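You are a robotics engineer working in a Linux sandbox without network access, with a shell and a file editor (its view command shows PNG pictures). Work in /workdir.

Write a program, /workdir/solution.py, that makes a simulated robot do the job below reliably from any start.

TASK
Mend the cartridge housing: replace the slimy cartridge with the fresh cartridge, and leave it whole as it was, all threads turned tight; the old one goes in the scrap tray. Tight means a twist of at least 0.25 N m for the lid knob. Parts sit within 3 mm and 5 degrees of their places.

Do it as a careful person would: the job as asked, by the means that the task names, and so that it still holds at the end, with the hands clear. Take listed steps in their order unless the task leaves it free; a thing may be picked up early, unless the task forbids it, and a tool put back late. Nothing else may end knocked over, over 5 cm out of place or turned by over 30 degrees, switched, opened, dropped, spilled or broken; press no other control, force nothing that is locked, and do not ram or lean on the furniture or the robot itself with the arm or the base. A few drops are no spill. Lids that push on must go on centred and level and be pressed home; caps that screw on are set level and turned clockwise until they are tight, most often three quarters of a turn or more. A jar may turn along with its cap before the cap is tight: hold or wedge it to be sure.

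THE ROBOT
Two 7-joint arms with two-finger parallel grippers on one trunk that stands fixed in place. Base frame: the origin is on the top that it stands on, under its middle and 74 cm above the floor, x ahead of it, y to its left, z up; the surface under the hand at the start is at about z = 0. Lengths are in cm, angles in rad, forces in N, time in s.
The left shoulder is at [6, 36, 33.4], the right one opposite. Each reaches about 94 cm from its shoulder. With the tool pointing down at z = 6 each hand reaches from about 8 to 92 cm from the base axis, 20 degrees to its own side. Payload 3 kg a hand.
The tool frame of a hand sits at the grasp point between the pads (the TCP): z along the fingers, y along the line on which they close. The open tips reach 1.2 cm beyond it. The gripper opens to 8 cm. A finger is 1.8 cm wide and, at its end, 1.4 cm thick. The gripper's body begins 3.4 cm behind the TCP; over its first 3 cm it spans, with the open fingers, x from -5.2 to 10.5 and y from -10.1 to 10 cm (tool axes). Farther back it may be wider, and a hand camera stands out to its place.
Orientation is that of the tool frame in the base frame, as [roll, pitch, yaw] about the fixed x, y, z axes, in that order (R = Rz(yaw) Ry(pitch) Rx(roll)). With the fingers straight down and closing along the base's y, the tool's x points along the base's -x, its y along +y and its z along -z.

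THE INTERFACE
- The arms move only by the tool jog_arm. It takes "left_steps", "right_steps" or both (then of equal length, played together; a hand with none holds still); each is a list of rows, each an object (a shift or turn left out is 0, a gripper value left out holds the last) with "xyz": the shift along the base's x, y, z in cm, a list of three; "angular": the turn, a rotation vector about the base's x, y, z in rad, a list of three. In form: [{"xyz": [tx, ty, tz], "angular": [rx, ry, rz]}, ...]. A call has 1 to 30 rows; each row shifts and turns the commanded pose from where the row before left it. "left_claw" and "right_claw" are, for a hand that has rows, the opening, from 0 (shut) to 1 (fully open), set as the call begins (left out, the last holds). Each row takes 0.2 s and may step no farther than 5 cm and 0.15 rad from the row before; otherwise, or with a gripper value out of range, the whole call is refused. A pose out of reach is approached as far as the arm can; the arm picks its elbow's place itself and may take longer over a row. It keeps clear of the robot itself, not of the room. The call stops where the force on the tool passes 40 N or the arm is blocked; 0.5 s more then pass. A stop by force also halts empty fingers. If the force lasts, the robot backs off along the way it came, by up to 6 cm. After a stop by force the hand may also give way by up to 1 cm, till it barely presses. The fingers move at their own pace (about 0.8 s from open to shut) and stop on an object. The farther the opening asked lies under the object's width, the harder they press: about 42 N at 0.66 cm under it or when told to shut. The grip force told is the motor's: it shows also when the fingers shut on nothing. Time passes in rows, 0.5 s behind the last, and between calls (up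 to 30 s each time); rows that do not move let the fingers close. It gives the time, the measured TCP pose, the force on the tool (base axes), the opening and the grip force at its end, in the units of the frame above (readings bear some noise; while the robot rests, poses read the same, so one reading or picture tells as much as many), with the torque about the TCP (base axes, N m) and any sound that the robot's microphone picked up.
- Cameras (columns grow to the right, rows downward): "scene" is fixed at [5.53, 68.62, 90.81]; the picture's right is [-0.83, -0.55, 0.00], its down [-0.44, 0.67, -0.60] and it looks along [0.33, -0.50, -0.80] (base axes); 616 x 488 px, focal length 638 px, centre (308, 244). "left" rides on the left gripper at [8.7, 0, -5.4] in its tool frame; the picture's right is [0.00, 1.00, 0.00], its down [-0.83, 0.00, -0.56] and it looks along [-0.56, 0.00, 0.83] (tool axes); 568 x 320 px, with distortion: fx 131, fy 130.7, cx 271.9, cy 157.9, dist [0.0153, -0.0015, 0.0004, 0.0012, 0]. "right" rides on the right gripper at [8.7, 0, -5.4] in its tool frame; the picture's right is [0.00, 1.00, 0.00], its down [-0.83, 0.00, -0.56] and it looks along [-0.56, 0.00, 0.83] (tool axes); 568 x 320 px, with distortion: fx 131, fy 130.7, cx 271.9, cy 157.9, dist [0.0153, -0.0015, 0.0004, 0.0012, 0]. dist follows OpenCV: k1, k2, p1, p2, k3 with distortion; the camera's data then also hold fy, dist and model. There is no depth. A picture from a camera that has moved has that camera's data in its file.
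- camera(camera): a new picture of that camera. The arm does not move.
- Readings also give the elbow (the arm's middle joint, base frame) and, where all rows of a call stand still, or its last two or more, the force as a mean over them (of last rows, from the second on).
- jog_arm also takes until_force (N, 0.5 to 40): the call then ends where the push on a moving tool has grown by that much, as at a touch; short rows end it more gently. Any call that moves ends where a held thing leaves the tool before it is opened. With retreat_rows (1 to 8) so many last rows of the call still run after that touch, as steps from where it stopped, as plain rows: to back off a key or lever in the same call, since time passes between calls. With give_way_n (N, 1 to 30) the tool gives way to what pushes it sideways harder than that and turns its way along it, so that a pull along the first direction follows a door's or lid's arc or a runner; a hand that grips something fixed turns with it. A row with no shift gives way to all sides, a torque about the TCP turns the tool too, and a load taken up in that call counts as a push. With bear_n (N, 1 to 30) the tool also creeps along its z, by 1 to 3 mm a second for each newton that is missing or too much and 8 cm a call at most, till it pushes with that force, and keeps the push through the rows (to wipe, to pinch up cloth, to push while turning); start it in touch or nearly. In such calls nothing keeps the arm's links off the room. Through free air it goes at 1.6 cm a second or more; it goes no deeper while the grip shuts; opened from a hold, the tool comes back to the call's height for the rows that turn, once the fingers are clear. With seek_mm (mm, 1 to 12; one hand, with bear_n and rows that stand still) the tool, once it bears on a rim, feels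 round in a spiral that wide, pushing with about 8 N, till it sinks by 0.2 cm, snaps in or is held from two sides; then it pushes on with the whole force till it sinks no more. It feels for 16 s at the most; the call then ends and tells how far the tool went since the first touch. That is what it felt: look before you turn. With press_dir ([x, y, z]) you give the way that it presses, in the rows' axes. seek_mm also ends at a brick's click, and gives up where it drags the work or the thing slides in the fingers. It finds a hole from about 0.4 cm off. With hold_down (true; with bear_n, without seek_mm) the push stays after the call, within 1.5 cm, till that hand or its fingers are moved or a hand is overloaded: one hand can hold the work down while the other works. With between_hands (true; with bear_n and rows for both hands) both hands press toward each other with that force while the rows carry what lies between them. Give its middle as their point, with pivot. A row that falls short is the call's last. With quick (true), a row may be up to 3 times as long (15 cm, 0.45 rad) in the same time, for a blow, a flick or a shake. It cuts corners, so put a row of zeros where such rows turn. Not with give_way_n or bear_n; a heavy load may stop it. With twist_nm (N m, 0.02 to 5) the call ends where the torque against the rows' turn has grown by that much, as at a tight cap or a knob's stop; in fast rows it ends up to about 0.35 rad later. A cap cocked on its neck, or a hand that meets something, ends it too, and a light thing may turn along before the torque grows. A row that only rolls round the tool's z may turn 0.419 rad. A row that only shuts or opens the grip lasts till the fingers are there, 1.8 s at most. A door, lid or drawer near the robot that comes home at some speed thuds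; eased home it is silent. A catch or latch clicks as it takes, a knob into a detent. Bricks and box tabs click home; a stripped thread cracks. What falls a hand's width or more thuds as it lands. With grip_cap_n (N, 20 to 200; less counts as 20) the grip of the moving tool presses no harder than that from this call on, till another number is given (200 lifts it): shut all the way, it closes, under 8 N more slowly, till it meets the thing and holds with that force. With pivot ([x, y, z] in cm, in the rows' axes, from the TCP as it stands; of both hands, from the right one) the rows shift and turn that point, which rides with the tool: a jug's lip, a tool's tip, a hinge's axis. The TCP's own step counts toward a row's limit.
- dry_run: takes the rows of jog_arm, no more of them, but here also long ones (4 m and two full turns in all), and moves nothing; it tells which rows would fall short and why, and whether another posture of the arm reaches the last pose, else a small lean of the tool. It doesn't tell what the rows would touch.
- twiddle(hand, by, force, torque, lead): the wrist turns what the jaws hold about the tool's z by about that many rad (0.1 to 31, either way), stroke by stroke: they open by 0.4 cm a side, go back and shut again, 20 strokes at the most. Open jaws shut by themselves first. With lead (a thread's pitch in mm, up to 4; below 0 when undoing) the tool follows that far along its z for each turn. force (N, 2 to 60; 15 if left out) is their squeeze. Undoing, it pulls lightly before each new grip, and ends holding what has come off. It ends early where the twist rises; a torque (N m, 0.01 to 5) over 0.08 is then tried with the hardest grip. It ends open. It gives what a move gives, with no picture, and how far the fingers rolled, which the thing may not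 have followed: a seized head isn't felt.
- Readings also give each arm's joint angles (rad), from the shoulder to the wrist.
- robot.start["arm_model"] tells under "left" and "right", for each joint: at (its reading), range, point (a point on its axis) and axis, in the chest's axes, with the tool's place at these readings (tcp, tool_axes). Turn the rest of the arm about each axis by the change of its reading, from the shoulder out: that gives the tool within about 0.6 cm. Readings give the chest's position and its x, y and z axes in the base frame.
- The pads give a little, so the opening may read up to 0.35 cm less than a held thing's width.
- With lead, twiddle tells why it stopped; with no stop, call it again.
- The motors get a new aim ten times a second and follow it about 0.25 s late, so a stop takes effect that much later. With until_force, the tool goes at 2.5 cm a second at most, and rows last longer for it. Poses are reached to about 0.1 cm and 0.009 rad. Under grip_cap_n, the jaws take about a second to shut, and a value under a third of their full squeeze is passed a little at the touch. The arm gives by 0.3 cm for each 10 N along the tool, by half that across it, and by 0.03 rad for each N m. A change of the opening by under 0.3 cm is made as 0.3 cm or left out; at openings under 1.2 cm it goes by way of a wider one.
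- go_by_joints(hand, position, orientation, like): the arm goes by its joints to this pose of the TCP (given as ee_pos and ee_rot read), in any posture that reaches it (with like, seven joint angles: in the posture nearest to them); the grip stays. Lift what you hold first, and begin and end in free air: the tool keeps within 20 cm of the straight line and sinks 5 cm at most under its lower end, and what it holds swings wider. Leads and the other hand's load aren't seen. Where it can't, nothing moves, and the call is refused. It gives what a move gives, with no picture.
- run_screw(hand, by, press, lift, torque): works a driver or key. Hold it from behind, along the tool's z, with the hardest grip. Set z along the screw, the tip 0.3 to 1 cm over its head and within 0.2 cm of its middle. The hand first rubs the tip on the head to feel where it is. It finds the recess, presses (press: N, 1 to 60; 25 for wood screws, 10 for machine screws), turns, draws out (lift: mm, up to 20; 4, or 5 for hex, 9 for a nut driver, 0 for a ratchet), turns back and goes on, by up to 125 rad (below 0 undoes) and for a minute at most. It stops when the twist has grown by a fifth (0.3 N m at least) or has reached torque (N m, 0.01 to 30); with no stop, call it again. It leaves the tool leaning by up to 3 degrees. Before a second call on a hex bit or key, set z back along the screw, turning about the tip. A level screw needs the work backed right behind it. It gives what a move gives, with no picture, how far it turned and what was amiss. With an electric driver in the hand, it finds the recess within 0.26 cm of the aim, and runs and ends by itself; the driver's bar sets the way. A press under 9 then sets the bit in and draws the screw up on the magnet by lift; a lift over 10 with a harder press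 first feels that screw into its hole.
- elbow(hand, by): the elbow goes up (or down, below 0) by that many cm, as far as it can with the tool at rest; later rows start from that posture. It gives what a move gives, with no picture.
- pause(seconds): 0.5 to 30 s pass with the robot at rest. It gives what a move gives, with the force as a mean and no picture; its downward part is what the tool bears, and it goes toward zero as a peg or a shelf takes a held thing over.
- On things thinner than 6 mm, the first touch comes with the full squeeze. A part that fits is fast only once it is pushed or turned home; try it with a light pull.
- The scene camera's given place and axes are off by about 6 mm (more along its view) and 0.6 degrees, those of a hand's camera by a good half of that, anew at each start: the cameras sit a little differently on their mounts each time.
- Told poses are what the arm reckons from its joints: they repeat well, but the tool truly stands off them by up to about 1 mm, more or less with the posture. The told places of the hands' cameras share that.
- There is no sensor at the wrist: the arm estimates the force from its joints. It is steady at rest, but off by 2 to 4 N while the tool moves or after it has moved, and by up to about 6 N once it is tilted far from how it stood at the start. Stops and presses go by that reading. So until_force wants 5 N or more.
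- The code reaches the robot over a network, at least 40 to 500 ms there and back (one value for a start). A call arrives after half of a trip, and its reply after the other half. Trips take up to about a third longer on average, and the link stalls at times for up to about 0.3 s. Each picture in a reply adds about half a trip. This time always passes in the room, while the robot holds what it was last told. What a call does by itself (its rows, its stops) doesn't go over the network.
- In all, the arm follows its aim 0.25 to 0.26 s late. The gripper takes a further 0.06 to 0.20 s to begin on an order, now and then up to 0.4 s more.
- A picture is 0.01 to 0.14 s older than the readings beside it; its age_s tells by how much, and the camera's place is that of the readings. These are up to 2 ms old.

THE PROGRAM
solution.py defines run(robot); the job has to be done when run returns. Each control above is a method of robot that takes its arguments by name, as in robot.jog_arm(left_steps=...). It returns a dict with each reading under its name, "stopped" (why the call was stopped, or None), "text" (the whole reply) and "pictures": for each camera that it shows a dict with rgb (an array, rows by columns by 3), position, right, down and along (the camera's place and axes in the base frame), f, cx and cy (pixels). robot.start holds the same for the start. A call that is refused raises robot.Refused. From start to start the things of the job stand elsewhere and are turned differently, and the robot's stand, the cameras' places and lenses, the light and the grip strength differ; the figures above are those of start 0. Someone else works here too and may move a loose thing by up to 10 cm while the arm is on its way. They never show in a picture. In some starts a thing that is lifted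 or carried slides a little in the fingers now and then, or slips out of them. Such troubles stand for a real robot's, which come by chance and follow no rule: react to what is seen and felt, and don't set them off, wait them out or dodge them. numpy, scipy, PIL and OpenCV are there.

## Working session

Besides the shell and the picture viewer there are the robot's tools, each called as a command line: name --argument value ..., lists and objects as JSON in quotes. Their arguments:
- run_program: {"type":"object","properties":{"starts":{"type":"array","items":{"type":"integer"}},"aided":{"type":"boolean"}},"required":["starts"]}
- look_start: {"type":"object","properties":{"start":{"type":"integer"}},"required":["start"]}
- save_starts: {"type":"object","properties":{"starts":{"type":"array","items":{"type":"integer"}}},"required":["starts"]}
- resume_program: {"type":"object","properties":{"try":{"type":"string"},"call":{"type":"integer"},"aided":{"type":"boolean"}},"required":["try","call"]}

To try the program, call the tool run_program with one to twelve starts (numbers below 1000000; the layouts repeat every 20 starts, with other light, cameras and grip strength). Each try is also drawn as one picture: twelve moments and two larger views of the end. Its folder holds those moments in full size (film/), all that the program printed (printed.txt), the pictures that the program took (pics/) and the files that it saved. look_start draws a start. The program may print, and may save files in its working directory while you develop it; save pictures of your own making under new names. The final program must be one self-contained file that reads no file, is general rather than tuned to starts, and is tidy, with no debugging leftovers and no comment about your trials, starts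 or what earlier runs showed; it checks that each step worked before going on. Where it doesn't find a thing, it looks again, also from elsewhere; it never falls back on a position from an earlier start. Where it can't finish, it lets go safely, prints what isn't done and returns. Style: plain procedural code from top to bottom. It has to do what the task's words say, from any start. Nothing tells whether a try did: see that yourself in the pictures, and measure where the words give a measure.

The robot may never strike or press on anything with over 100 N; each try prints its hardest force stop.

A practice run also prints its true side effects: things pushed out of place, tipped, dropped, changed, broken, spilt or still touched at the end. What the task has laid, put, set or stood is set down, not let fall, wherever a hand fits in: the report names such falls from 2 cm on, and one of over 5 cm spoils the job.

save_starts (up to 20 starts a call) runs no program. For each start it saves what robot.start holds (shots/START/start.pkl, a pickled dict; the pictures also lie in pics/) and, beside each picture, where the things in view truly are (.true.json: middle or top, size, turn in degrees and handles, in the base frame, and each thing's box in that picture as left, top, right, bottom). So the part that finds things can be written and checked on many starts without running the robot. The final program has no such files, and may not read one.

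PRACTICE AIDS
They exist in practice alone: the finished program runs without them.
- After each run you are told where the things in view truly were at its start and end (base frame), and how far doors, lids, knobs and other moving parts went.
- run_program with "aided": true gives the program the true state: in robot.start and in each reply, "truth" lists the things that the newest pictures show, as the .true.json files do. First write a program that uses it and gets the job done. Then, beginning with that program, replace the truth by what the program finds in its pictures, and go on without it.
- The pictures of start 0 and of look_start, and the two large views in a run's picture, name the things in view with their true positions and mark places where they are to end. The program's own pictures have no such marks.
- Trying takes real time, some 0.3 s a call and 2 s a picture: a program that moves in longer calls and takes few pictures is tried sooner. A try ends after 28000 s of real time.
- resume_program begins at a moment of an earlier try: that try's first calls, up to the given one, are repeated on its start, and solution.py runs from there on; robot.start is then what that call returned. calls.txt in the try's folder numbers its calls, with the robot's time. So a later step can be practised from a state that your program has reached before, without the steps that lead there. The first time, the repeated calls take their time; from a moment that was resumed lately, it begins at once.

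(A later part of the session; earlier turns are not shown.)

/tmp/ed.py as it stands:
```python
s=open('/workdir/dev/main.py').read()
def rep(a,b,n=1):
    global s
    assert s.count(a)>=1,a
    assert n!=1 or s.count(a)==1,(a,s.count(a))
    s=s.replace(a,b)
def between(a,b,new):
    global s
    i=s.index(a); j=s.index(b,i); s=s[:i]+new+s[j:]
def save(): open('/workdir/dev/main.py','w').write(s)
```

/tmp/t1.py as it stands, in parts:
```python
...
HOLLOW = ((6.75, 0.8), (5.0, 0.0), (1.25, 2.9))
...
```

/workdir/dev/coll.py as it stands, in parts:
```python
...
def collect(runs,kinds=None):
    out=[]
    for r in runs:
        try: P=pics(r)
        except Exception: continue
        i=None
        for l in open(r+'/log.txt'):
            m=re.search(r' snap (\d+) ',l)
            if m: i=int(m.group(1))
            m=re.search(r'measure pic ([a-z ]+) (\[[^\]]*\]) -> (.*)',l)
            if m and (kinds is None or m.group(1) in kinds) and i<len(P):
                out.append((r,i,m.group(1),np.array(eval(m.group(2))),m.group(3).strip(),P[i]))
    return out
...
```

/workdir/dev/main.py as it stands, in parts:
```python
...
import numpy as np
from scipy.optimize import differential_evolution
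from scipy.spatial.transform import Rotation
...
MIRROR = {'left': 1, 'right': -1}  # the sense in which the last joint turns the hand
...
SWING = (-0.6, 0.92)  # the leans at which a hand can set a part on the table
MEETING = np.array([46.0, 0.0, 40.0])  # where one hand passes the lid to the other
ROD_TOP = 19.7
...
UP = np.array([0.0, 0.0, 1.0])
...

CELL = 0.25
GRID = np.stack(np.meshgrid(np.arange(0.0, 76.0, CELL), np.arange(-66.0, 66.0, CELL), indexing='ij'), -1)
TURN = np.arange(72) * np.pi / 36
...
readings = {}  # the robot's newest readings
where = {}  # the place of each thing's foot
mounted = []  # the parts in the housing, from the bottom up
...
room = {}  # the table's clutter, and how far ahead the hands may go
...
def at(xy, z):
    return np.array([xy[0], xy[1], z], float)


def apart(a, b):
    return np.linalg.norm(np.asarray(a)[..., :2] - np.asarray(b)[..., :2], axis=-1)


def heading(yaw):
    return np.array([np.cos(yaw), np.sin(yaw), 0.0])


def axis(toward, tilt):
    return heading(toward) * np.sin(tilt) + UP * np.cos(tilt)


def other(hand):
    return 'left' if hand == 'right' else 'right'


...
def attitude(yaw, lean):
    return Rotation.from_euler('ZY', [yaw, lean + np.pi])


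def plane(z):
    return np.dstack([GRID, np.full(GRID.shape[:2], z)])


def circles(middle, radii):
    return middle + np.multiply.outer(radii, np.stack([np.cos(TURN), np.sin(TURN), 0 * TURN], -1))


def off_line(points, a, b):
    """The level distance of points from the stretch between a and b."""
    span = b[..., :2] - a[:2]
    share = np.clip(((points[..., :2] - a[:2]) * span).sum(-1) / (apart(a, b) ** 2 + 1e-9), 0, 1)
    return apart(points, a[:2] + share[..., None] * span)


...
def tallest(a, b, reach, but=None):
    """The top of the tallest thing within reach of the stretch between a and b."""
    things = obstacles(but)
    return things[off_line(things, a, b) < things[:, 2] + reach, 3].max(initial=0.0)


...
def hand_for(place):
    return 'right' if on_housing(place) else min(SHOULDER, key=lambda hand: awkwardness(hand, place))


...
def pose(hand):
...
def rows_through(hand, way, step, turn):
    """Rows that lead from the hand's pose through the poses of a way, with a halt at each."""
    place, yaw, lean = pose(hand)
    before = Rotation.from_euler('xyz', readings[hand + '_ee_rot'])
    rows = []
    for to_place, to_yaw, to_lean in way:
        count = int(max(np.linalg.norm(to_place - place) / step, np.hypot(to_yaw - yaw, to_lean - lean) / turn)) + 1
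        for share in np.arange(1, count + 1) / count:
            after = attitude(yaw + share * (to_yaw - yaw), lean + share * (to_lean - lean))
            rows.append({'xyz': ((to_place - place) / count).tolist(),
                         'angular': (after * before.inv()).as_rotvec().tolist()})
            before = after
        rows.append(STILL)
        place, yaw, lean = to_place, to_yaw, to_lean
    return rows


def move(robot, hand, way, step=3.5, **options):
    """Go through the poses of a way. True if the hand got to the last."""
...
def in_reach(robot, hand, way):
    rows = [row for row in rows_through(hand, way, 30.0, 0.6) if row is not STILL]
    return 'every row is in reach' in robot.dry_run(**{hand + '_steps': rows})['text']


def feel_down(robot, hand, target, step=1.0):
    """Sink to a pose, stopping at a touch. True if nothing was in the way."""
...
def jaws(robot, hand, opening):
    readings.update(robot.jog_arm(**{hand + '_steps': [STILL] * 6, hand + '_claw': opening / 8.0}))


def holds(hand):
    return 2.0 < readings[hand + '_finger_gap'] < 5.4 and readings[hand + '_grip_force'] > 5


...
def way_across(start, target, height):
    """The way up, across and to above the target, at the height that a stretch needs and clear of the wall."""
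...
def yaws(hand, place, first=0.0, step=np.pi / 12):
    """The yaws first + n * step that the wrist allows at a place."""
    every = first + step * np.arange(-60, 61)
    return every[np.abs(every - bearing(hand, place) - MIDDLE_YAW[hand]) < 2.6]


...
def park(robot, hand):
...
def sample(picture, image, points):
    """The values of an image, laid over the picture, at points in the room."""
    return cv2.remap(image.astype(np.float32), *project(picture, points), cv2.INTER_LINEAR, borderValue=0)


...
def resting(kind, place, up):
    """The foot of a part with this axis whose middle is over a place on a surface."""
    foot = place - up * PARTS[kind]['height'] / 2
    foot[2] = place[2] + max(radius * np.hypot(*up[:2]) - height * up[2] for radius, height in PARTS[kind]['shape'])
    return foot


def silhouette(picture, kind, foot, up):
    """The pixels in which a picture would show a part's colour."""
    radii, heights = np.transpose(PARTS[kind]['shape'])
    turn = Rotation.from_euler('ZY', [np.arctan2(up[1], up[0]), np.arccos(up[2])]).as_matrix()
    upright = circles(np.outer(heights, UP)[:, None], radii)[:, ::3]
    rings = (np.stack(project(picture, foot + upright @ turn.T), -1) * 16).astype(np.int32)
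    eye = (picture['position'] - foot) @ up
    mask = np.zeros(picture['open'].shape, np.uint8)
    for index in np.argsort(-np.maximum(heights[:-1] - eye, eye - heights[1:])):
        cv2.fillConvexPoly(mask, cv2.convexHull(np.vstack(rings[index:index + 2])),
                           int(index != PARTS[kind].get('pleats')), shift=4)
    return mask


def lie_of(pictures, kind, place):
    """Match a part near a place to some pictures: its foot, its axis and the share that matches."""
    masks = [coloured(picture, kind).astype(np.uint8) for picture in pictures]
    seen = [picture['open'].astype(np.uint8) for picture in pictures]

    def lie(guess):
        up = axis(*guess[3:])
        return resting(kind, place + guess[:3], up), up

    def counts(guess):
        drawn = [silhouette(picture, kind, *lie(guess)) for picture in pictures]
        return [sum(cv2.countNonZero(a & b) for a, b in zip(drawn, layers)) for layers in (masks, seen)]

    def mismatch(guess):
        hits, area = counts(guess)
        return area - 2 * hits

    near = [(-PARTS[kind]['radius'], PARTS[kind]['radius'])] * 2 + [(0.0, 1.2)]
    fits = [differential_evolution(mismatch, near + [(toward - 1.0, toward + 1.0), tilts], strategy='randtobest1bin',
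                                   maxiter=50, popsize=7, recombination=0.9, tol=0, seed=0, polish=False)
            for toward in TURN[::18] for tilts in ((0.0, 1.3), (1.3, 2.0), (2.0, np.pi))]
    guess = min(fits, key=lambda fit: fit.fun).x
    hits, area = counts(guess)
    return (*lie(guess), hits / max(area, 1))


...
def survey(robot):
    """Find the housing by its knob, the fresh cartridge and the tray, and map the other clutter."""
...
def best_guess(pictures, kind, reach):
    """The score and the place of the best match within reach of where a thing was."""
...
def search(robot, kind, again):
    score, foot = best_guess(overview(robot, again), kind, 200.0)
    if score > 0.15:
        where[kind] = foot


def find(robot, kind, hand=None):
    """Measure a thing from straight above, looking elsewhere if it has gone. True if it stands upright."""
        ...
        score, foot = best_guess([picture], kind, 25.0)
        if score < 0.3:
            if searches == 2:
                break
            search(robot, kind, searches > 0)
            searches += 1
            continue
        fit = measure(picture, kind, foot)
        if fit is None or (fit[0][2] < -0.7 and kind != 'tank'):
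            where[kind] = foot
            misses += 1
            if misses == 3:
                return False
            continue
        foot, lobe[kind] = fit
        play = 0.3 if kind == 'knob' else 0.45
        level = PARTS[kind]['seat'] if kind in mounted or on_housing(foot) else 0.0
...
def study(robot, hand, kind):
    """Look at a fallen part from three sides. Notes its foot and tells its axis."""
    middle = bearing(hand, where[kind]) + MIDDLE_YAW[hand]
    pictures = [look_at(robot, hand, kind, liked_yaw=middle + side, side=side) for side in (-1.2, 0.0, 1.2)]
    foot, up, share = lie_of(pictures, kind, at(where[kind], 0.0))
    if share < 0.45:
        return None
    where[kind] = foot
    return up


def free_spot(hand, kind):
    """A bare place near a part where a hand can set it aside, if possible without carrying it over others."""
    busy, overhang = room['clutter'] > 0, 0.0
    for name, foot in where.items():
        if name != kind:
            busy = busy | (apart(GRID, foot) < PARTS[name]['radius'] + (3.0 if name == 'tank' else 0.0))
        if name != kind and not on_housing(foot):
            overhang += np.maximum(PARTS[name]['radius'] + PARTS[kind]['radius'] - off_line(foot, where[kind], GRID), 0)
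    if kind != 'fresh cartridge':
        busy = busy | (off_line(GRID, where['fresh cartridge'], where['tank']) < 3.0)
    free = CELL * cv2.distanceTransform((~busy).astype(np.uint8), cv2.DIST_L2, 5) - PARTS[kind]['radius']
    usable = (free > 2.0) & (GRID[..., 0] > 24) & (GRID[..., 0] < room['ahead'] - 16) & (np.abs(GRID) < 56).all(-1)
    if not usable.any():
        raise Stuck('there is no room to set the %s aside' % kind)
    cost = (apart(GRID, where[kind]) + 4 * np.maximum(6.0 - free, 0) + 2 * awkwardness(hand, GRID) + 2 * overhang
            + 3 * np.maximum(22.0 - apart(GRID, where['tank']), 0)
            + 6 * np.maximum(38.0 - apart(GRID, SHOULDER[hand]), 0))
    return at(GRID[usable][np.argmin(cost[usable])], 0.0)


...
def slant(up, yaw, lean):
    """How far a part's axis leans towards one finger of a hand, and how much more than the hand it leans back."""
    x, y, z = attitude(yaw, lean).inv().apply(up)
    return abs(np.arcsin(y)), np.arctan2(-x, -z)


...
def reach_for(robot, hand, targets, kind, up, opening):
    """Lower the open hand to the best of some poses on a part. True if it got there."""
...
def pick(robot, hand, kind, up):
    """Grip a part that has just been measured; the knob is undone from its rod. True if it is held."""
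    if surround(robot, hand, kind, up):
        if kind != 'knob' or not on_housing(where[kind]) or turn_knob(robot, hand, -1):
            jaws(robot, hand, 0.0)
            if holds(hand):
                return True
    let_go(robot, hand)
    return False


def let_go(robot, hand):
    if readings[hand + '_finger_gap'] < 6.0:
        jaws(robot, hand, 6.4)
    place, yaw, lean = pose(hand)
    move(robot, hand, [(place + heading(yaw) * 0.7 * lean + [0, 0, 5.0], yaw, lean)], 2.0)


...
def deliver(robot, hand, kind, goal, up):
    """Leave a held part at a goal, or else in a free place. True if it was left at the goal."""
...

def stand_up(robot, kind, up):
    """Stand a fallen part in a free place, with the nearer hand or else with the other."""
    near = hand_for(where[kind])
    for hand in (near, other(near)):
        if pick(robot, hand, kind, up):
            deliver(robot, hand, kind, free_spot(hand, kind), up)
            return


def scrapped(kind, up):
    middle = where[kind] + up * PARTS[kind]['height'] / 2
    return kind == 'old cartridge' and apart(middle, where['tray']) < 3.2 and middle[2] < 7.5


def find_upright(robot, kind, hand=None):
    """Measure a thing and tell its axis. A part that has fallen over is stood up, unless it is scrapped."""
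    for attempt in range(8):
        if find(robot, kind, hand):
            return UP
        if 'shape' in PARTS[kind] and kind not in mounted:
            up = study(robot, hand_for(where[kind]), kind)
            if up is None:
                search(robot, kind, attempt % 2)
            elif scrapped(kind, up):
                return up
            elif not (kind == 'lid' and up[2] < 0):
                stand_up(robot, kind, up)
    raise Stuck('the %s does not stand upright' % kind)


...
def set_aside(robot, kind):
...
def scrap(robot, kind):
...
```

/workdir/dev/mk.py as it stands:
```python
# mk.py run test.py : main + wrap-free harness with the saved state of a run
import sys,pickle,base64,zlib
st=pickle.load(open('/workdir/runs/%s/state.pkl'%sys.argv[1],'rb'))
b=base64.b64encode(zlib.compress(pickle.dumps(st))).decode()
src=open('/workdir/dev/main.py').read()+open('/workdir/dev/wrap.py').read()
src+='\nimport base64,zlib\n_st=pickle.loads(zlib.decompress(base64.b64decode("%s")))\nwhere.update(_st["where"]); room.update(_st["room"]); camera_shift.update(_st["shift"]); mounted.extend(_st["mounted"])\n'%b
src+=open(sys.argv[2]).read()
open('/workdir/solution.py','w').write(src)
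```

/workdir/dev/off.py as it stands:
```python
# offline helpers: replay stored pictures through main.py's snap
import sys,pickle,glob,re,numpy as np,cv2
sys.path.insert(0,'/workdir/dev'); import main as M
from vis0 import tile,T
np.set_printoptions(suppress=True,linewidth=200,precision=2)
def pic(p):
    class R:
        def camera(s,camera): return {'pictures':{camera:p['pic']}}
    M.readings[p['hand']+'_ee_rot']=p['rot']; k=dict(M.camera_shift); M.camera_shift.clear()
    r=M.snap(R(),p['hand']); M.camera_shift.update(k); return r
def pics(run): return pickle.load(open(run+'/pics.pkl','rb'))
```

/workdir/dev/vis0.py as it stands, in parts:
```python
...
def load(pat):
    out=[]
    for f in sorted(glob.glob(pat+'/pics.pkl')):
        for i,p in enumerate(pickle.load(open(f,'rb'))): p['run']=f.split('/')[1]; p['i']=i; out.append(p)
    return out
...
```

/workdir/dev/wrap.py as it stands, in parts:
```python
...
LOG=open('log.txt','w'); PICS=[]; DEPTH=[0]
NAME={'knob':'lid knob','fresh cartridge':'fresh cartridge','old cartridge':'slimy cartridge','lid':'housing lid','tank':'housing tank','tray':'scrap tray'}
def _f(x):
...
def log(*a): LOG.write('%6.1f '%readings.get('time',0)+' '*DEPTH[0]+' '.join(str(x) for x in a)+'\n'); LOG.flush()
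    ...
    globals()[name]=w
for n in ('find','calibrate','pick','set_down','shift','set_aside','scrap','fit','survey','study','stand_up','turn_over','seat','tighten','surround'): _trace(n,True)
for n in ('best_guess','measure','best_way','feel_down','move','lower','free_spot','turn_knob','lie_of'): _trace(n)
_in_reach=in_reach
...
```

```bash
cd /workdir; cat > /tmp/e.py <<'E'
exec(open('/tmp/ed.py').read())
rep('import differential_evolution','import differential_evolution, minimize')
rep('[46.0, 0.0, 40.0]','[46.0, 0.0, 44.0]')
rep('''
CELL = 0.25''','''HOLLOW = ((6.75, 0.8), (5.0, 0.0), (1.25, 2.9))  # the edges of the lid's underside, all darker within

CELL = 0.25''')
rep('''def other(hand):''','''def tipped(points, up):
    """The points of an upright part when it is given this axis."""
    return points @ Rotation.from_euler('ZY', [np.arctan2(up[1], up[0]), np.arccos(up[2])]).as_matrix().T


def other(hand):''')
rep('''    turn = Rotation.from_euler('ZY', [np.arctan2(up[1], up[0]), np.arccos(up[2])]).as_matrix()
''','')
rep('foot + upright @ turn.T','foot + tipped(upright, up)')
rep('''    """Match a part near a place to some pictures: its foot, its axis and the share that matches."""''',
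    '''    """Match a part near a place to some pictures by its colour: its foot and its axis, or None."""''')
rep('''    return (*lie(guess), hits / max(area, 1))
''','''    return lie(guess) if hits > 0.45 * area else None


def lie_upturned(pictures, place):
    """Match the upturned lid near a place to some pictures by its edges: its foot and its axis, or None."""
    shades = [np.log(picture['hue'][..., 2]) for picture in pictures]

    def lie(guess):
        up = -axis(np.arctan2(guess[4], guess[3]), np.hypot(*guess[3:]))
        return resting('lid', place + guess[:3], up), up

    def contrast(guess, shifts=np.zeros((1, 3)), width=0.2):
        foot, up = lie(guess)
        rings = [circles(UP * height, radius + side)[::2] for side in (-width, width) for radius, height in HOLLOW]
        points = foot + shifts[:, None] + tipped(np.vstack(rings), up)
        inside, outside = np.split(np.stack([sample(*pair, points) for pair in zip(pictures, shades)]), 2, axis=2)
        return np.tanh(2 * (outside - inside)).mean((0, 2))

    near = plane(0.0)[::2, ::2][apart(GRID[::2, ::2], place) < 8.0] - place
    rough = []
    for tip in circles(np.zeros(3), [0.05, 0.3, 0.55, 0.75])[:, ::3, :2].reshape(-1, 2):
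        scores = contrast([0, 0, 0, *tip], near, 0.35)
        rough.append((scores.max(), [*near[scores.argmax()], *tip]))
    options = dict(xtol=0.02, ftol=1e-3, direc=np.diag([0.3, 0.3, 0.3, 0.1, 0.1]))
    fit = min((minimize(lambda guess: -contrast(guess)[0], start, method='Powell', options=options)
               for _, start in sorted(rough)[-3:]), key=lambda fit: fit.fun)
    return lie(fit.x) if -fit.fun > 0.38 else None
''')
rep('''    foot, up, share = lie_of(pictures, kind, at(where[kind], 0.0))
    if share < 0.45:
        return None
    where[kind] = foot
    return up''','''    place = at(where[kind], 0.0)
    fit = (kind == 'lid' and lie_upturned(pictures, place)) or lie_of(pictures, kind, place)
    where[kind], up = fit or (where[kind], None)
    return up''')
rep('''        if fit is None or (fit[0][2] < -0.7 and kind != 'tank'):''',
'''        # A fallen part seems to sit in the table, or, if it is the upturned lid, to hover over it.
        if fit is None or (kind != 'tank' and fit[0][2] < -0.7) or (kind == 'lid' and 2.5 < fit[0][2] < 5.0):''')
rep('''def holds(hand):
    return 2.0 < ''','''def holds(hand, thinnest=2.0):
    return thinnest < ''')
rep('''            if holds(hand):
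                place, yaw, lean = pose(hand)''','''            if holds(hand, 0.2):
                place, yaw, lean = pose(hand)''')
between('def stand_up(','def scrapped(','''def pick_upturned(robot, hand, up):
    """Grip the upturned lid by its wall. True if it is held."""
    foot = where['lid']
    targets = [(foot + up + side * heading(yaw + np.pi / 2), yaw, lean) for side in (-5.9, 5.9)
               for yaw in yaws(hand, foot, np.arctan2(up[1], up[0])) for lean in np.arange(-0.75, 0.95, 0.15)
               if (np.abs(slant(-up, yaw, lean)) < (0.12, 0.4)).all()]
    if reach_for(robot, hand, targets, 'lid', -up, 6.0):
        jaws(robot, hand, 0.0)
        if holds(hand, 1.2):
            return True
    let_go(robot, hand)
    return False


def hand_over(robot, giver, up):
    """Offer the upturned lid, boss first, to the other hand, which sets it down; or else put it back."""
    taker, picked = other(giver), pose(giver)
    yaw = -MIRROR[giver] * np.pi / 2
    ahead = heading(yaw)
    aside = heading(yaw + np.pi / 2) * np.sign((where['lid'] - picked[0]) @ heading(picked[1] + np.pi / 2))
    place, lean = MEETING - 5.6 * ahead - 4.9 * aside, -np.pi / 2 - slant(-up, *picked[1:])[1]
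    offer = way_across(picked, (place, yaw, 0.0), lambda a, b: MEETING[2]) + [(place, yaw, lean)]
    meet = [(MEETING + 25.0 * ahead, -yaw, 0.0), (MEETING + 9.0 * ahead, -yaw, -np.pi / 2)]
    if move(robot, giver, offer, 3.0) and move(robot, taker, meet, **{taker + '_claw': 0.9}):
        feel_down(robot, taker, (MEETING, -yaw, -np.pi / 2))
        jaws(robot, taker, 0.0)
        if holds(taker):
            jaws(robot, giver, 5.0)
            move(robot, giver, [(place - 9.0 * ahead, yaw, lean), (place - 20.0 * ahead, yaw, 0.0)])
            park(robot, giver)
            deliver(robot, taker, 'lid', free_spot(taker, 'lid'), ahead)
            return
        move(robot, taker, meet[::-1], **{taker + '_claw': 0.9})
    park(robot, taker)
    if holds(giver, 0.2) and move(robot, giver, offer[-2::-1], 3.0):
        feel_down(robot, giver, picked)
    where['lid'] = at(pose(giver)[0], 0.0)
    let_go(robot, giver)


def stand_up(robot, kind, up):
    """Stand a fallen part in a free place, with the nearer hand or else with the other."""
    near, upturned = hand_for(where[kind]), kind == 'lid' and up[2] < 0
    for hand in (near, other(near)):
        if upturned and pick_upturned(robot, hand, up):
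            hand_over(robot, hand, up)
            return
        if not upturned and pick(robot, hand, kind, up):
            deliver(robot, hand, kind, free_spot(hand, kind), up)
            return


''')
rep('''            elif not (kind == 'lid' and up[2] < 0):
                stand_up''','''            else:
                stand_up''')
save()
E
python3 /tmp/e.py; sed -i "s/'turn_over',/'pick_upturned','hand_over',/; s/'turn_knob','lie_of')/'turn_knob','lie_of','lie_upturned')/" dev/wrap.py
cat > /tmp/h2.py <<'E'
import sys,time; sys.path.insert(0,'/workdir/dev')
from off import *
src=open('/workdir/dev/main.py').read().replace("return lie(fit.x) if -fit.fun > 0.38 else None","return (*lie(fit.x),-fit.fun)"); exec(src,M.__dict__)
P=pics('runs/049_start215'); st=pickle.load(open('runs/049_start215/state.pkl','rb')); M.where.update(st['where']); M.room.update(st['room'])
for i in range(0,24,3):
    c=[x for x in P[i+2]['truth'] if x['name']=='housing lid'][0]['centre']; M.where['lid']=M.at(c,0)
    g=[M.best_guess([pic(P[j])],'lid',25.0) for j in range(i,i+3)]
    print(i,' '.join('%.2f/%.1f'%(s,M.apart(f,c)) for s,f in g),'%.2f'%M.lie_upturned([pic(P[j]) for j in range(i,i+3)],g[1][1])[2])
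out=[]
for f in sorted(glob.glob('runs/045_*')):
    P=pics(f)
    for line in open(f+'/log.txt'):
        m=re.search(r'snap (\d+)',line)
        if m: n=int(m.group(1))
        m=re.search(r'measure pic lid \[([-\d.]+), ([-\d.]+), 0.0\] -> \(',line)
        if m: out.append(M.lie_upturned([pic(P[n])],M.at([float(m.group(1)),float(m.group(2))],0))[2])
print('upright, one view',np.round(sorted(out),2))
E
python3 /tmp/h2.py
```

```text
0 0.69/2.9 0.61/2.2 0.72/2.7 0.71
3 0.76/1.0 0.68/0.6 0.60/1.5 0.55
6 0.61/3.3 0.56/1.4 0.62/2.8 0.72
9 0.64/2.7 0.54/2.7 0.64/3.2 0.72
12 0.70/1.3 0.57/0.9 0.65/1.9 0.49
15 0.53/2.3 0.63/1.3 0.71/1.0 0.59
18 0.55/2.0 0.63/2.0 0.69/2.8 0.72
21 0.54/1.2 0.52/1.2 0.52/3.5 0.47
upright, one view [0.22 0.23 0.23 0.25 0.25 0.26 0.27 0.28 0.28 0.28 0.29 0.29 0.3  0.3  0.31 0.31 0.31 0.31 0.31 0.32 0.32 0.32 0.32 0.32 0.32 0.33 0.33 0.33 0.33 0.33 0.34 0.34 0.35 0.35 0.35 0.72]
```

```bash
cd /workdir; sed -i 's/-fit.fun > 0.38/-fit.fun > 0.4/' dev/main.py; cat > /tmp/t1.py <<'E'
def _run(robot):
    readings.update(robot.start); room['ahead']=68.9
    where['lid']=at(pose('right')[0],0.0); let_go(robot,'right')
    set_aside(robot,'lid'); scrap(robot,'old cartridge')
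    for k in ('fresh cartridge','lid','knob'): fit(robot,k)
    park(robot,'right'); park(robot,'left'); print('Done')
E
python3 dev/mk.py 045_start216 /tmp/t1.py
```

```text
(no output)
```

resume_program --try "045_start216" --call 69

```text
start 216: the program ran to its end; ended at 866 s after 184 calls; force stops 0; side effects: none; picture: runs/050_start216/film.png
truly, at the start (base frame, cm): fresh cartridge middle [24.6, -24.4, 6.3], turned -40.0 degrees; housing lid middle [20.0, 0.0, 15.6], turned -90.0 degrees; lid knob middle [20.0, 0.0, 19.9], turned -90.0 degrees; scrap top [20.8, 29.6, 0.4], turned -89.0 degrees; leaflet middle [50.0, 22.5, 13.3], turned -96.0 degrees
truly, at the end (base frame, cm): housing lid middle [20.1, -0.1, 15.6], turned -165.0 degrees; lid knob middle [20.0, 0.0, 19.9], turned -44.0 degrees; slimy cartridge middle [20.8, 29.5, 6.7], turned -90.0 degrees; scrap top [20.8, 29.6, 0.4], turned -89.0 degrees
t334 study lid tilt 177 true None
Done
end t866
```

```bash
cd /workdir; grep -E "hand_over|pick_upturned|move |feel_down|lower|find ->" runs/050_start216/log.txt | awk '$1>334 && $1<440' | cut -c1-200; tail -1 runs/049_start215/calls.txt; cat > /tmp/t1.py <<'E'
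def _run(robot):
    readings.update(robot.start)
    print(find(robot,'lid'),where['lid'])
    up=study(robot,'right','lid')
    for hand in ('left','right'):
        if pick_upturned(robot,hand,up):
            print(hand,'holds'); hand_over(robot,hand,up); break
    print(find(robot,'lid'),where['lid'])
E
python3 dev/mk.py 049_start215 /tmp/t1.py
```

```text
 348.5    feel_down  right ([39.72, -23.26, 4.68],0.71,0.30) -> True at ([39.63, -23.23, 4.61],0.71,0.30) j56 [-0.23, 0.552] gap 5.98 F [-0.3, -0.8, 0.1]  
 351.2   pick_upturned -> True 
 351.2   > hand_over  right [0.04, 0.04, -1.0]
 374.3    feel_down  left ([46.0, 0.0, 44.0],-1.57,-1.57) -> True at ([46.05, 0.03, 44.01],-1.57,-1.57) j56 [1.765, 1.084] gap 7.22 F [-1.4, 8.0, 0.2]  
 411.6      feel_down  left ([52.25, -13.75, 7.25],-1.57,-0.00) -> True at ([52.24, -13.66, 7.43],-1.57,-0.00) j56 [0.279, 0.756] gap 4.27 F [-0.2, -0.1, -1.7]  
 414.3       move  left (([52.25, -13.75, 4.25],-1.57,-0.00)) 0.25 -> False at ([52.25, -13.77, 5.94],-1.57,-0.01) j56 [0.283, 0.723] gap 4.25 F [0.9, -0.3, 1.0] stopped in row 9 (left hand): the forc
 416.1       move  left (([52.25, -13.75, 4.25],-1.57,-0.00)) 0.25 -> False at ([52.29, -13.78, 5.92],-1.56,-0.00) j56 [0.278, 0.721] gap 4.25 F [0.4, 0.7, 1.6] stopped in row 4 (left hand): the force
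 416.1      feel_down  left ([52.25, -13.75, 4.25],-1.57,-0.00) 0.25 -> False at ([52.29, -13.78, 5.92],-1.56,-0.00) j56 [0.278, 0.721] gap 4.25 F [0.4, 0.7, 1.6] stopped in row 4 (left hand): the for
 416.1     lower  left ([52.25, -13.75, 5.25],-1.57,-0.00) -> 0.67 at ([52.29, -13.78, 5.92],-1.56,-0.00) j56 [0.278, 0.721] gap 4.25 F [0.4, 0.7, 1.6] stopped in row 4 (left hand): the force on the t
 420.5   hand_over -> None 
268 705.5 s camera
```

resume_program --try "049_start215" --call 268

```text
start 215: the program ran to its end; ended at 780 s after 33 calls; force stops 0; side effects: cf lid is still touched; picture: runs/051_start215/film.png
truly, at the start (base frame, cm): fresh cartridge middle [20.0, -26.5, 6.3], turned -61.0 degrees; housing lid middle [30.0, 0.0, 15.6], turned -90.0 degrees; lid knob middle [30.0, 0.0, 19.9], turned -90.0 degrees; scrap top [25.0, 28.8, 0.4], turned -95.0 degrees; leaflet middle [57.1, 26.1, 13.3], turned -103.0 degrees
truly, at the end (base frame, cm): fresh cartridge middle [20.0, -26.5, 6.3], turned -61.0 degrees; housing lid middle [48.4, -43.3, 33.8], turned -33.0 degrees; lid knob middle [39.1, -19.2, 1.4], turned -146.0 degrees; slimy cartridge middle [30.0, 0.0, 8.3], turned -90.0 degrees; scrap top [25.0, 28.8, 0.4], turned -95.0 degrees
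False [ 47.5  -39.25   0.  ]
t744 study lid tilt 137 true None
left holds
~~~~~~~~~^^^^^^^^^^^^^^^
  File "solution.py", line 1049, in w
    try: r=fn(*a,**k)
           ~~^^^^^^^^
  File "solution.py", line 895, in hand_over
    if holds(giver, 0.2) and move(robot, giver, offer[-2::-1], 3.0):
                             ~~~~^^^^^^^^^^^^^^^^^^^^^^^^^^^^^^^^^^
  File "solution.py", line 1049, in w
    try: r=fn(*a,**k)
           ~~^^^^^^^^
  File "solution.py", line 241, in move
    readings.update(robot.jog_arm(**{hand + '_steps': rows[first:first + 30]}, **options))
                    ~~~~~~~~~~~~~^^^^^^^^^^^^^^^^^^^^^^^^^^^^^^^^^^^^^^^^^^^^^^^^^^^^^^^^
  File "solution.py", line 1114, in jog
    r=_jog(**k)
    return self._answer()
           ~~~~~~~~~~~~^^
Refused: row 1 steps farther than a row can; nothing moved
```

```bash
cd /workdir; awk '$1>743' runs/051_start215/log.txt | cut -c1-330; grep "unreach" runs/050_start216/log.txt | awk '$1>351 && $1<420' | cut -c1-260 | head -3;  grep "best_way" runs/050_start216/log.txt | awk '$1>351 && $1<420' | cut -c1-260
```

```text
 744.3  feel_down  right ([39.41, -29.82, 13.02],1.31,0.71) -> True at ([39.38, -29.76, 13.07],1.31,0.72) j56 [-0.63, 1.073] gap 7.96 F [-0.3, -0.1, -0.3]  
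 744.3  snap 5 right [38.55, -32.55, 22.55] 1.31
 744.3  lie_upturned (pic,pic,pic) [47.5, -39.25, 0.0] -> ([46.69, -37.31, 5.58],[0.48, -0.48, -0.73]) 
 744.3 study -> [0.48, -0.48, -0.73] foot [46.69, -37.31, 5.58] tilt 137
 744.3 > pick_upturned  left [0.48, -0.48, -0.73]
 750.7  best_way  left  lid -0.98  -> (([27.99, 62.0, 45.01],0.01,0.00),([42.97, -41.94, 25.26],-0.79,-0.45),([42.97, -41.94, 4.85],-0.79,-0.45),([42.97, -41.94, 26.85],-0.79,-0.45)) 
 769.8  feel_down  left ([42.97, -41.94, 4.85],-0.79,-0.45) -> True at ([43.04, -41.78, 4.84],-0.79,-0.45) j56 [0.801, 0.703] gap 6.0 F [2.3, -0.6, -0.9]  
 772.2 pick_upturned -> True 
 772.2 > hand_over  left [0.48, -0.48, -0.73]
 779.5  move  left (([43.01, -41.86, 44.0],-0.79,-0.45),([41.1, 5.6, 44.0],-1.57,0.00),([41.1, 5.6, 44.0],-1.57,-1.27)) 3.00 -> False at ([43.01, -41.67, 36.66],-1.30,-1.61) j56 [2.854, 0.534] gap 1.76 F [3.1, 1.0, -3.8]  
 388.3     best_way  left  lid -1.57  -> (([46.05, -0.04, 46.02],-1.57,-1.57),([52.25, -13.75, 46.02],-1.57,-0.00),([52.25, -13.75, 5.25],-1.57,-0.00)) 
```

```bash
cd /workdir; cat > /tmp/e.py <<'E'
exec(open('/tmp/ed.py').read())
rep('''    rows = []
    for to_place''','''    rows = []
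    while (askew := (attitude(yaw, lean) * before.inv()).as_rotvec()) @ askew > 0.03 ** 2:
        askew *= min(1.0, turn / np.linalg.norm(askew))
        rows.append({'angular': askew.tolist()})
        before = Rotation.from_rotvec(askew) * before
    for to_place''') if False else None
rep('''    before = Rotation.from_euler('xyz', readings[hand + '_ee_rot'])
    rows = []
''','''    before = attitude(yaw, lean)
    askew = (before * Rotation.from_euler('xyz', readings[hand + '_ee_rot']).inv()).as_rotvec()
    count = int(np.linalg.norm(askew) / turn) + 1
    rows = [{'angular': (askew / count).tolist()}] * count
''')
between('''    yaw = -MIRROR[giver] * np.pi / 2''','''    if move(robot, giver, offer''','''    facing = -MIRROR[giver] * np.pi / 2
    ahead, side = heading(facing), np.sign((where['lid'] - picked[0]) @ heading(picked[1] + np.pi / 2))
    place = MEETING - 4.5 * ahead - 5.9 * side * heading(facing + np.pi / 2)
    yaw = facing + 0.2 * side  # the slope of its wall tilts the lid in the fingers
    lean = -np.pi / 2 - slant(-up, *picked[1:])[1]
    offer = way_across(picked, (place, yaw, 0.0), lambda a, b: tallest(a, b, 14.0, 'lid') + 10.0) + [(place, yaw, lean)]
    meet = [(MEETING + 25.0 * ahead, -facing, 0.0), (MEETING + 9.0 * ahead, -facing, -np.pi / 2)]
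''')
rep('(MEETING, -yaw, -np.pi / 2)','(MEETING, -facing, -np.pi / 2)')
rep('''    if move(robot, giver, offer, 3.0) and move(robot, taker, meet, **{taker + '_claw': 0.9}):''',
'''    offered = in_reach(robot, giver, offer) and move(robot, giver, offer, 3.0)
    if offered and move(robot, taker, meet, **{taker + '_claw': 0.9}):''')
rep('''    if holds(giver, 0.2) and move(robot, giver, offer[-2::-1], 3.0):
        feel_down''','''    if offered and holds(giver, 1.2):
        move(robot, giver, offer[-2::-1], 3.0)
    if holds(giver, 1.2):
        feel_down''')
save()
E
python3 /tmp/e.py; sed -n '/^def rows_through/,/^def move/p' dev/main.py; python3 dev/mk.py 049_start215 /tmp/t1.py
```

```text
def rows_through(hand, way, step, turn):
    """Rows that lead from the hand's pose through the poses of a way, with a halt at each."""
    place, yaw, lean = pose(hand)
    before = attitude(yaw, lean)
    askew = (before * Rotation.from_euler('xyz', readings[hand + '_ee_rot']).inv()).as_rotvec()
    count = int(np.linalg.norm(askew) / turn) + 1
    rows = [{'angular': (askew / count).tolist()}] * count
    for to_place, to_yaw, to_lean in way:
        count = int(max(np.linalg.norm(to_place - place) / step, np.hypot(to_yaw - yaw, to_lean - lean) / turn)) + 1
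        for share in np.arange(1, count + 1) / count:
            after = attitude(yaw + share * (to_yaw - yaw), lean + share * (to_lean - lean))
            rows.append({'xyz': ((to_place - place) / count).tolist(),
                         'angular': (after * before.inv()).as_rotvec().tolist()})
            before = after
        rows.append(STILL)
        place, yaw, lean = to_place, to_yaw, to_lean
    return rows


def move(robot, hand, way, step=3.5, **options):
```

resume_program --try "049_start215" --call 268

```text
start 215: the program ran to its end; ended at 854 s after 54 calls; force stops 0; side effects: none; picture: runs/052_start215/film.png
truly, at the start (base frame, cm): fresh cartridge middle [20.0, -26.5, 6.3], turned -61.0 degrees; housing lid middle [30.0, 0.0, 15.6], turned -90.0 degrees; lid knob middle [30.0, 0.0, 19.9], turned -90.0 degrees; scrap top [25.0, 28.8, 0.4], turned -95.0 degrees; leaflet middle [57.1, 26.1, 13.3], turned -103.0 degrees
truly, at the end (base frame, cm): fresh cartridge middle [20.0, -26.5, 6.3], turned -61.0 degrees; housing lid middle [46.5, -37.7, 2.9], turned -33.0 degrees; lid knob middle [39.1, -19.2, 1.4], turned -146.0 degrees; slimy cartridge middle [30.0, 0.0, 8.3], turned -90.0 degrees; scrap top [25.0, 28.8, 0.4], turned -95.0 degrees; housing tank middle [30.0, 0.0, 9.9], turned -90.0 degrees
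False [ 47.5  -39.25   0.  ]
t747 study lid tilt 137 true None
left holds
True [ 46.62244358 -37.5594094    0.        ]
end t854
```

```bash
cd /workdir; grep -E "feel_down|lower" runs/052_start215/log.txt | awk '$1>775' | cut -c1-170; cat > /tmp/e.py <<'E'
exec(open('/tmp/ed.py').read())
between('''    before = attitude(yaw, lean)
    askew''','''    for to_place''','''    before = Rotation.from_euler('xyz', readings[hand + '_ee_rot'])
    askew = (attitude(yaw, lean) * before.inv()).as_rotvec()  # after a move that fell short
    count = int(np.linalg.norm(askew) / turn + 0.7)
    rows = [{'angular': (askew / count).tolist()} for _ in range(count)]
    before = attitude(yaw, lean) if rows else before
''')
save()
E
python3 /tmp/e.py; cat > /tmp/k.py <<'E'
import sys; sys.path.insert(0,'/workdir/dev')
from off import *
src=open('/workdir/dev/main.py').read()
def load(w):
    exec(src.replace("    if kind != 'fresh cartridge':\n        busy","    if kind == 'knob' and 'lid' in mounted:\n        overhang += %s*np.maximum(9.4 - off_line(GRID, where['tank'], free_spot(hand, 'lid')), 0)\n    if kind != 'fresh cartridge':\n        busy"%w),M.__dict__)
for n in range(200,220):
    f=glob.glob('runs/04[45]_start%d'%n)[0]; P=pics(f); out=[]
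    for w in (0,2):
        load(w); ps=[pic(p) for p in P[:2]]; M.overview=lambda r,a=False: ps
        M.survey(None); M.mounted.pop()
        k=M.free_spot('right','knob'); M.where['knob']=k; M.mounted.pop(); l=M.free_spot('right','lid')
        out.append('knob %5.1f %5.1f lid %5.1f %5.1f off %4.1f cart %4.1f'%(*k[:2],*l[:2],M.off_line(k,M.where['tank'],l),M.off_line(M.where['fresh cartridge'],M.where['tank'],l)))
    print(n,'%.0f,%.0f'%tuple(M.where['tank'][:2]),' | '.join(out))
E
python3 /tmp/k.py
```

```text
 801.6  feel_down  right ([46.0, 0.0, 44.0],1.57,-1.57) -> True at ([46.01, 0.02, 43.95],1.57,-1.57) j56 [1.761, 1.08] gap 7.16 F [-0.8, -5.8, -0.4]  
 839.1    feel_down  right ([46.5, -37.25, 7.25],1.57,0.00) -> True at ([46.43, -37.34, 7.28],1.57,-0.00) j56 [0.283, 0.269] gap 4.36 F [1.0, -1.1, -1.4]  
 843.5    feel_down  right ([46.5, -37.25, 4.25],1.57,0.00) 0.25 -> False at ([46.57, -37.21, 5.3],1.57,0.01) j56 [0.398, 0.222] gap 4.36 F [0.7, -2.0, -0.6] stopped in r
 843.5   lower  right ([46.5, -37.25, 5.25],1.57,0.00) -> 0.05 at ([46.57, -37.21, 5.3],1.57,0.01) j56 [0.398, 0.222] gap 4.36 F [0.7, -2.0, -0.6] stopped in row 4 (right
 854.1  feel_down  right ([47.28, -34.32, 13.02],1.31,0.71) -> True at ([47.24, -34.36, 13.06],1.31,0.72) j56 [-0.672, 1.03] gap 7.96 F [0.8, 0.3, -0.2]  
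200 35,10 knob  38.8 -12.2 lid  52.8  -5.2 off 14.3 cart 25.4 | knob  51.2  -5.5 lid  42.2 -18.0 off 11.9 cart 16.0
201 35,0 knob  50.2 -16.0 lid  55.8 -27.5 off  2.5 cart 13.8 | knob  54.8 -28.0 lid  51.8 -15.8 off 12.6 cart 19.2
202 35,-0 knob  43.0 -20.8 lid  55.2 -11.5 off 14.0 cart 29.5 | knob  53.8 -11.8 lid  46.2 -25.5 off 12.4 cart 17.7
203 26,4 knob  40.2 -12.0 lid  54.8  -7.2 off  9.8 cart 21.0 | knob  42.2 -18.8 lid  45.2  -5.2 off 13.8 cart 20.0
204 30,4 knob  38.5 -15.8 lid  53.5 -14.0 off 10.7 cart 23.9 | knob  46.2 -10.2 lid  42.5 -25.0 off  9.2 cart 21.8
205 26,-10 knob  44.0 -22.8 lid  51.8 -10.2 off 12.5 cart 22.8 | knob  47.8 -29.5 lid  50.5 -14.5 off 15.2 cart 20.9
206 25,4 knob  37.0 -14.0 lid  47.0  -1.8 off 14.5 cart 22.9 | knob  44.0  -6.8 lid  41.2 -21.8 off 10.2 cart 17.9
207 35,-5 knob  46.2 -24.2 lid  55.8 -13.5 off 13.5 cart 20.7 | knob  45.8 -31.2 lid  54.2 -18.2 off 15.5 cart 18.9
208 30,5 knob  38.2 -15.8 lid  50.2  -6.2 off 14.1 cart 28.4 | knob  46.2 -10.0 lid  42.2 -24.8 off  9.4 cart 21.3
209 26,-10 knob  42.2 -24.2 lid  52.5 -12.8 off 12.6 cart 27.2 | knob  48.2 -18.0 lid  44.0 -32.8 off 12.5 cart 17.5
210 25,-5 knob  46.2 -13.2 lid  50.8  -0.5 off 11.7 cart 20.8 | knob  50.5 -19.2 lid  50.5  -4.0 off 15.2 cart 19.4
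211 25,-0 knob  39.2 -17.0 lid  53.8 -12.5 off  9.7 cart 24.4 | knob  46.8  -8.2 lid  43.0 -23.0 off 12.2 cart 15.8
212 30,-5 knob  42.0 -23.5 lid  53.0 -14.8 off 12.3 cart 23.0 | knob  48.8 -16.5 lid  43.8 -31.0 off 11.2 cart 22.2
213 34,5 knob  45.8 -14.0 lid  55.8  -2.5 off 14.1 cart 27.1 | knob  54.8  -3.2 lid  50.5 -18.0 off 12.0 cart 16.8
214 30,-5 knob  42.0 -23.8 lid  55.8 -17.0 off 11.8 cart 24.5 | knob  48.8 -16.8 lid  43.8 -31.2 off 11.2 cart 19.8
215 30,-0 knob  40.5 -20.0 lid  51.5  -8.8 off 14.4 cart 28.3 | knob  47.8 -13.5 lid  43.2 -28.0 off 10.3 cart 20.5
216 21,-0 knob  37.5 -14.8 lid  52.5 -13.8 off  6.7 cart 20.4 | knob  42.0 -23.2 lid  40.5 -10.2 off 13.1 cart 19.5
217 35,5 knob  42.5 -16.0 lid  55.8  -8.8 off 13.3 cart 28.0 | knob  53.5  -7.2 lid  45.8 -20.5 off 12.3 cart 17.1
218 26,-5 knob  41.0 -21.0 lid  53.0 -11.2 off 12.1 cart 22.5 | knob  46.8 -13.5 lid  43.2 -28.2 off 11.8 cart 14.9
219 24,0 knob  44.2  -9.8 lid  54.0 -21.8 off  3.8 cart  9.7 | knob  49.2 -24.8 lid  45.0 -10.0 off 15.4 cart 13.4
```

```bash
cd /workdir; cat dev/main.py dev/wrap.py > solution.py; python3 -m pyflakes dev/main.py 2>/dev/null; awk 'length>120{print FILENAME": "FNR": "length}' dev/main.py; cp dev/main.py dev/main_v8.py; wc -l dev/main.py
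```

```text
dev/main.py: 1013: 121
1032 dev/main.py
```

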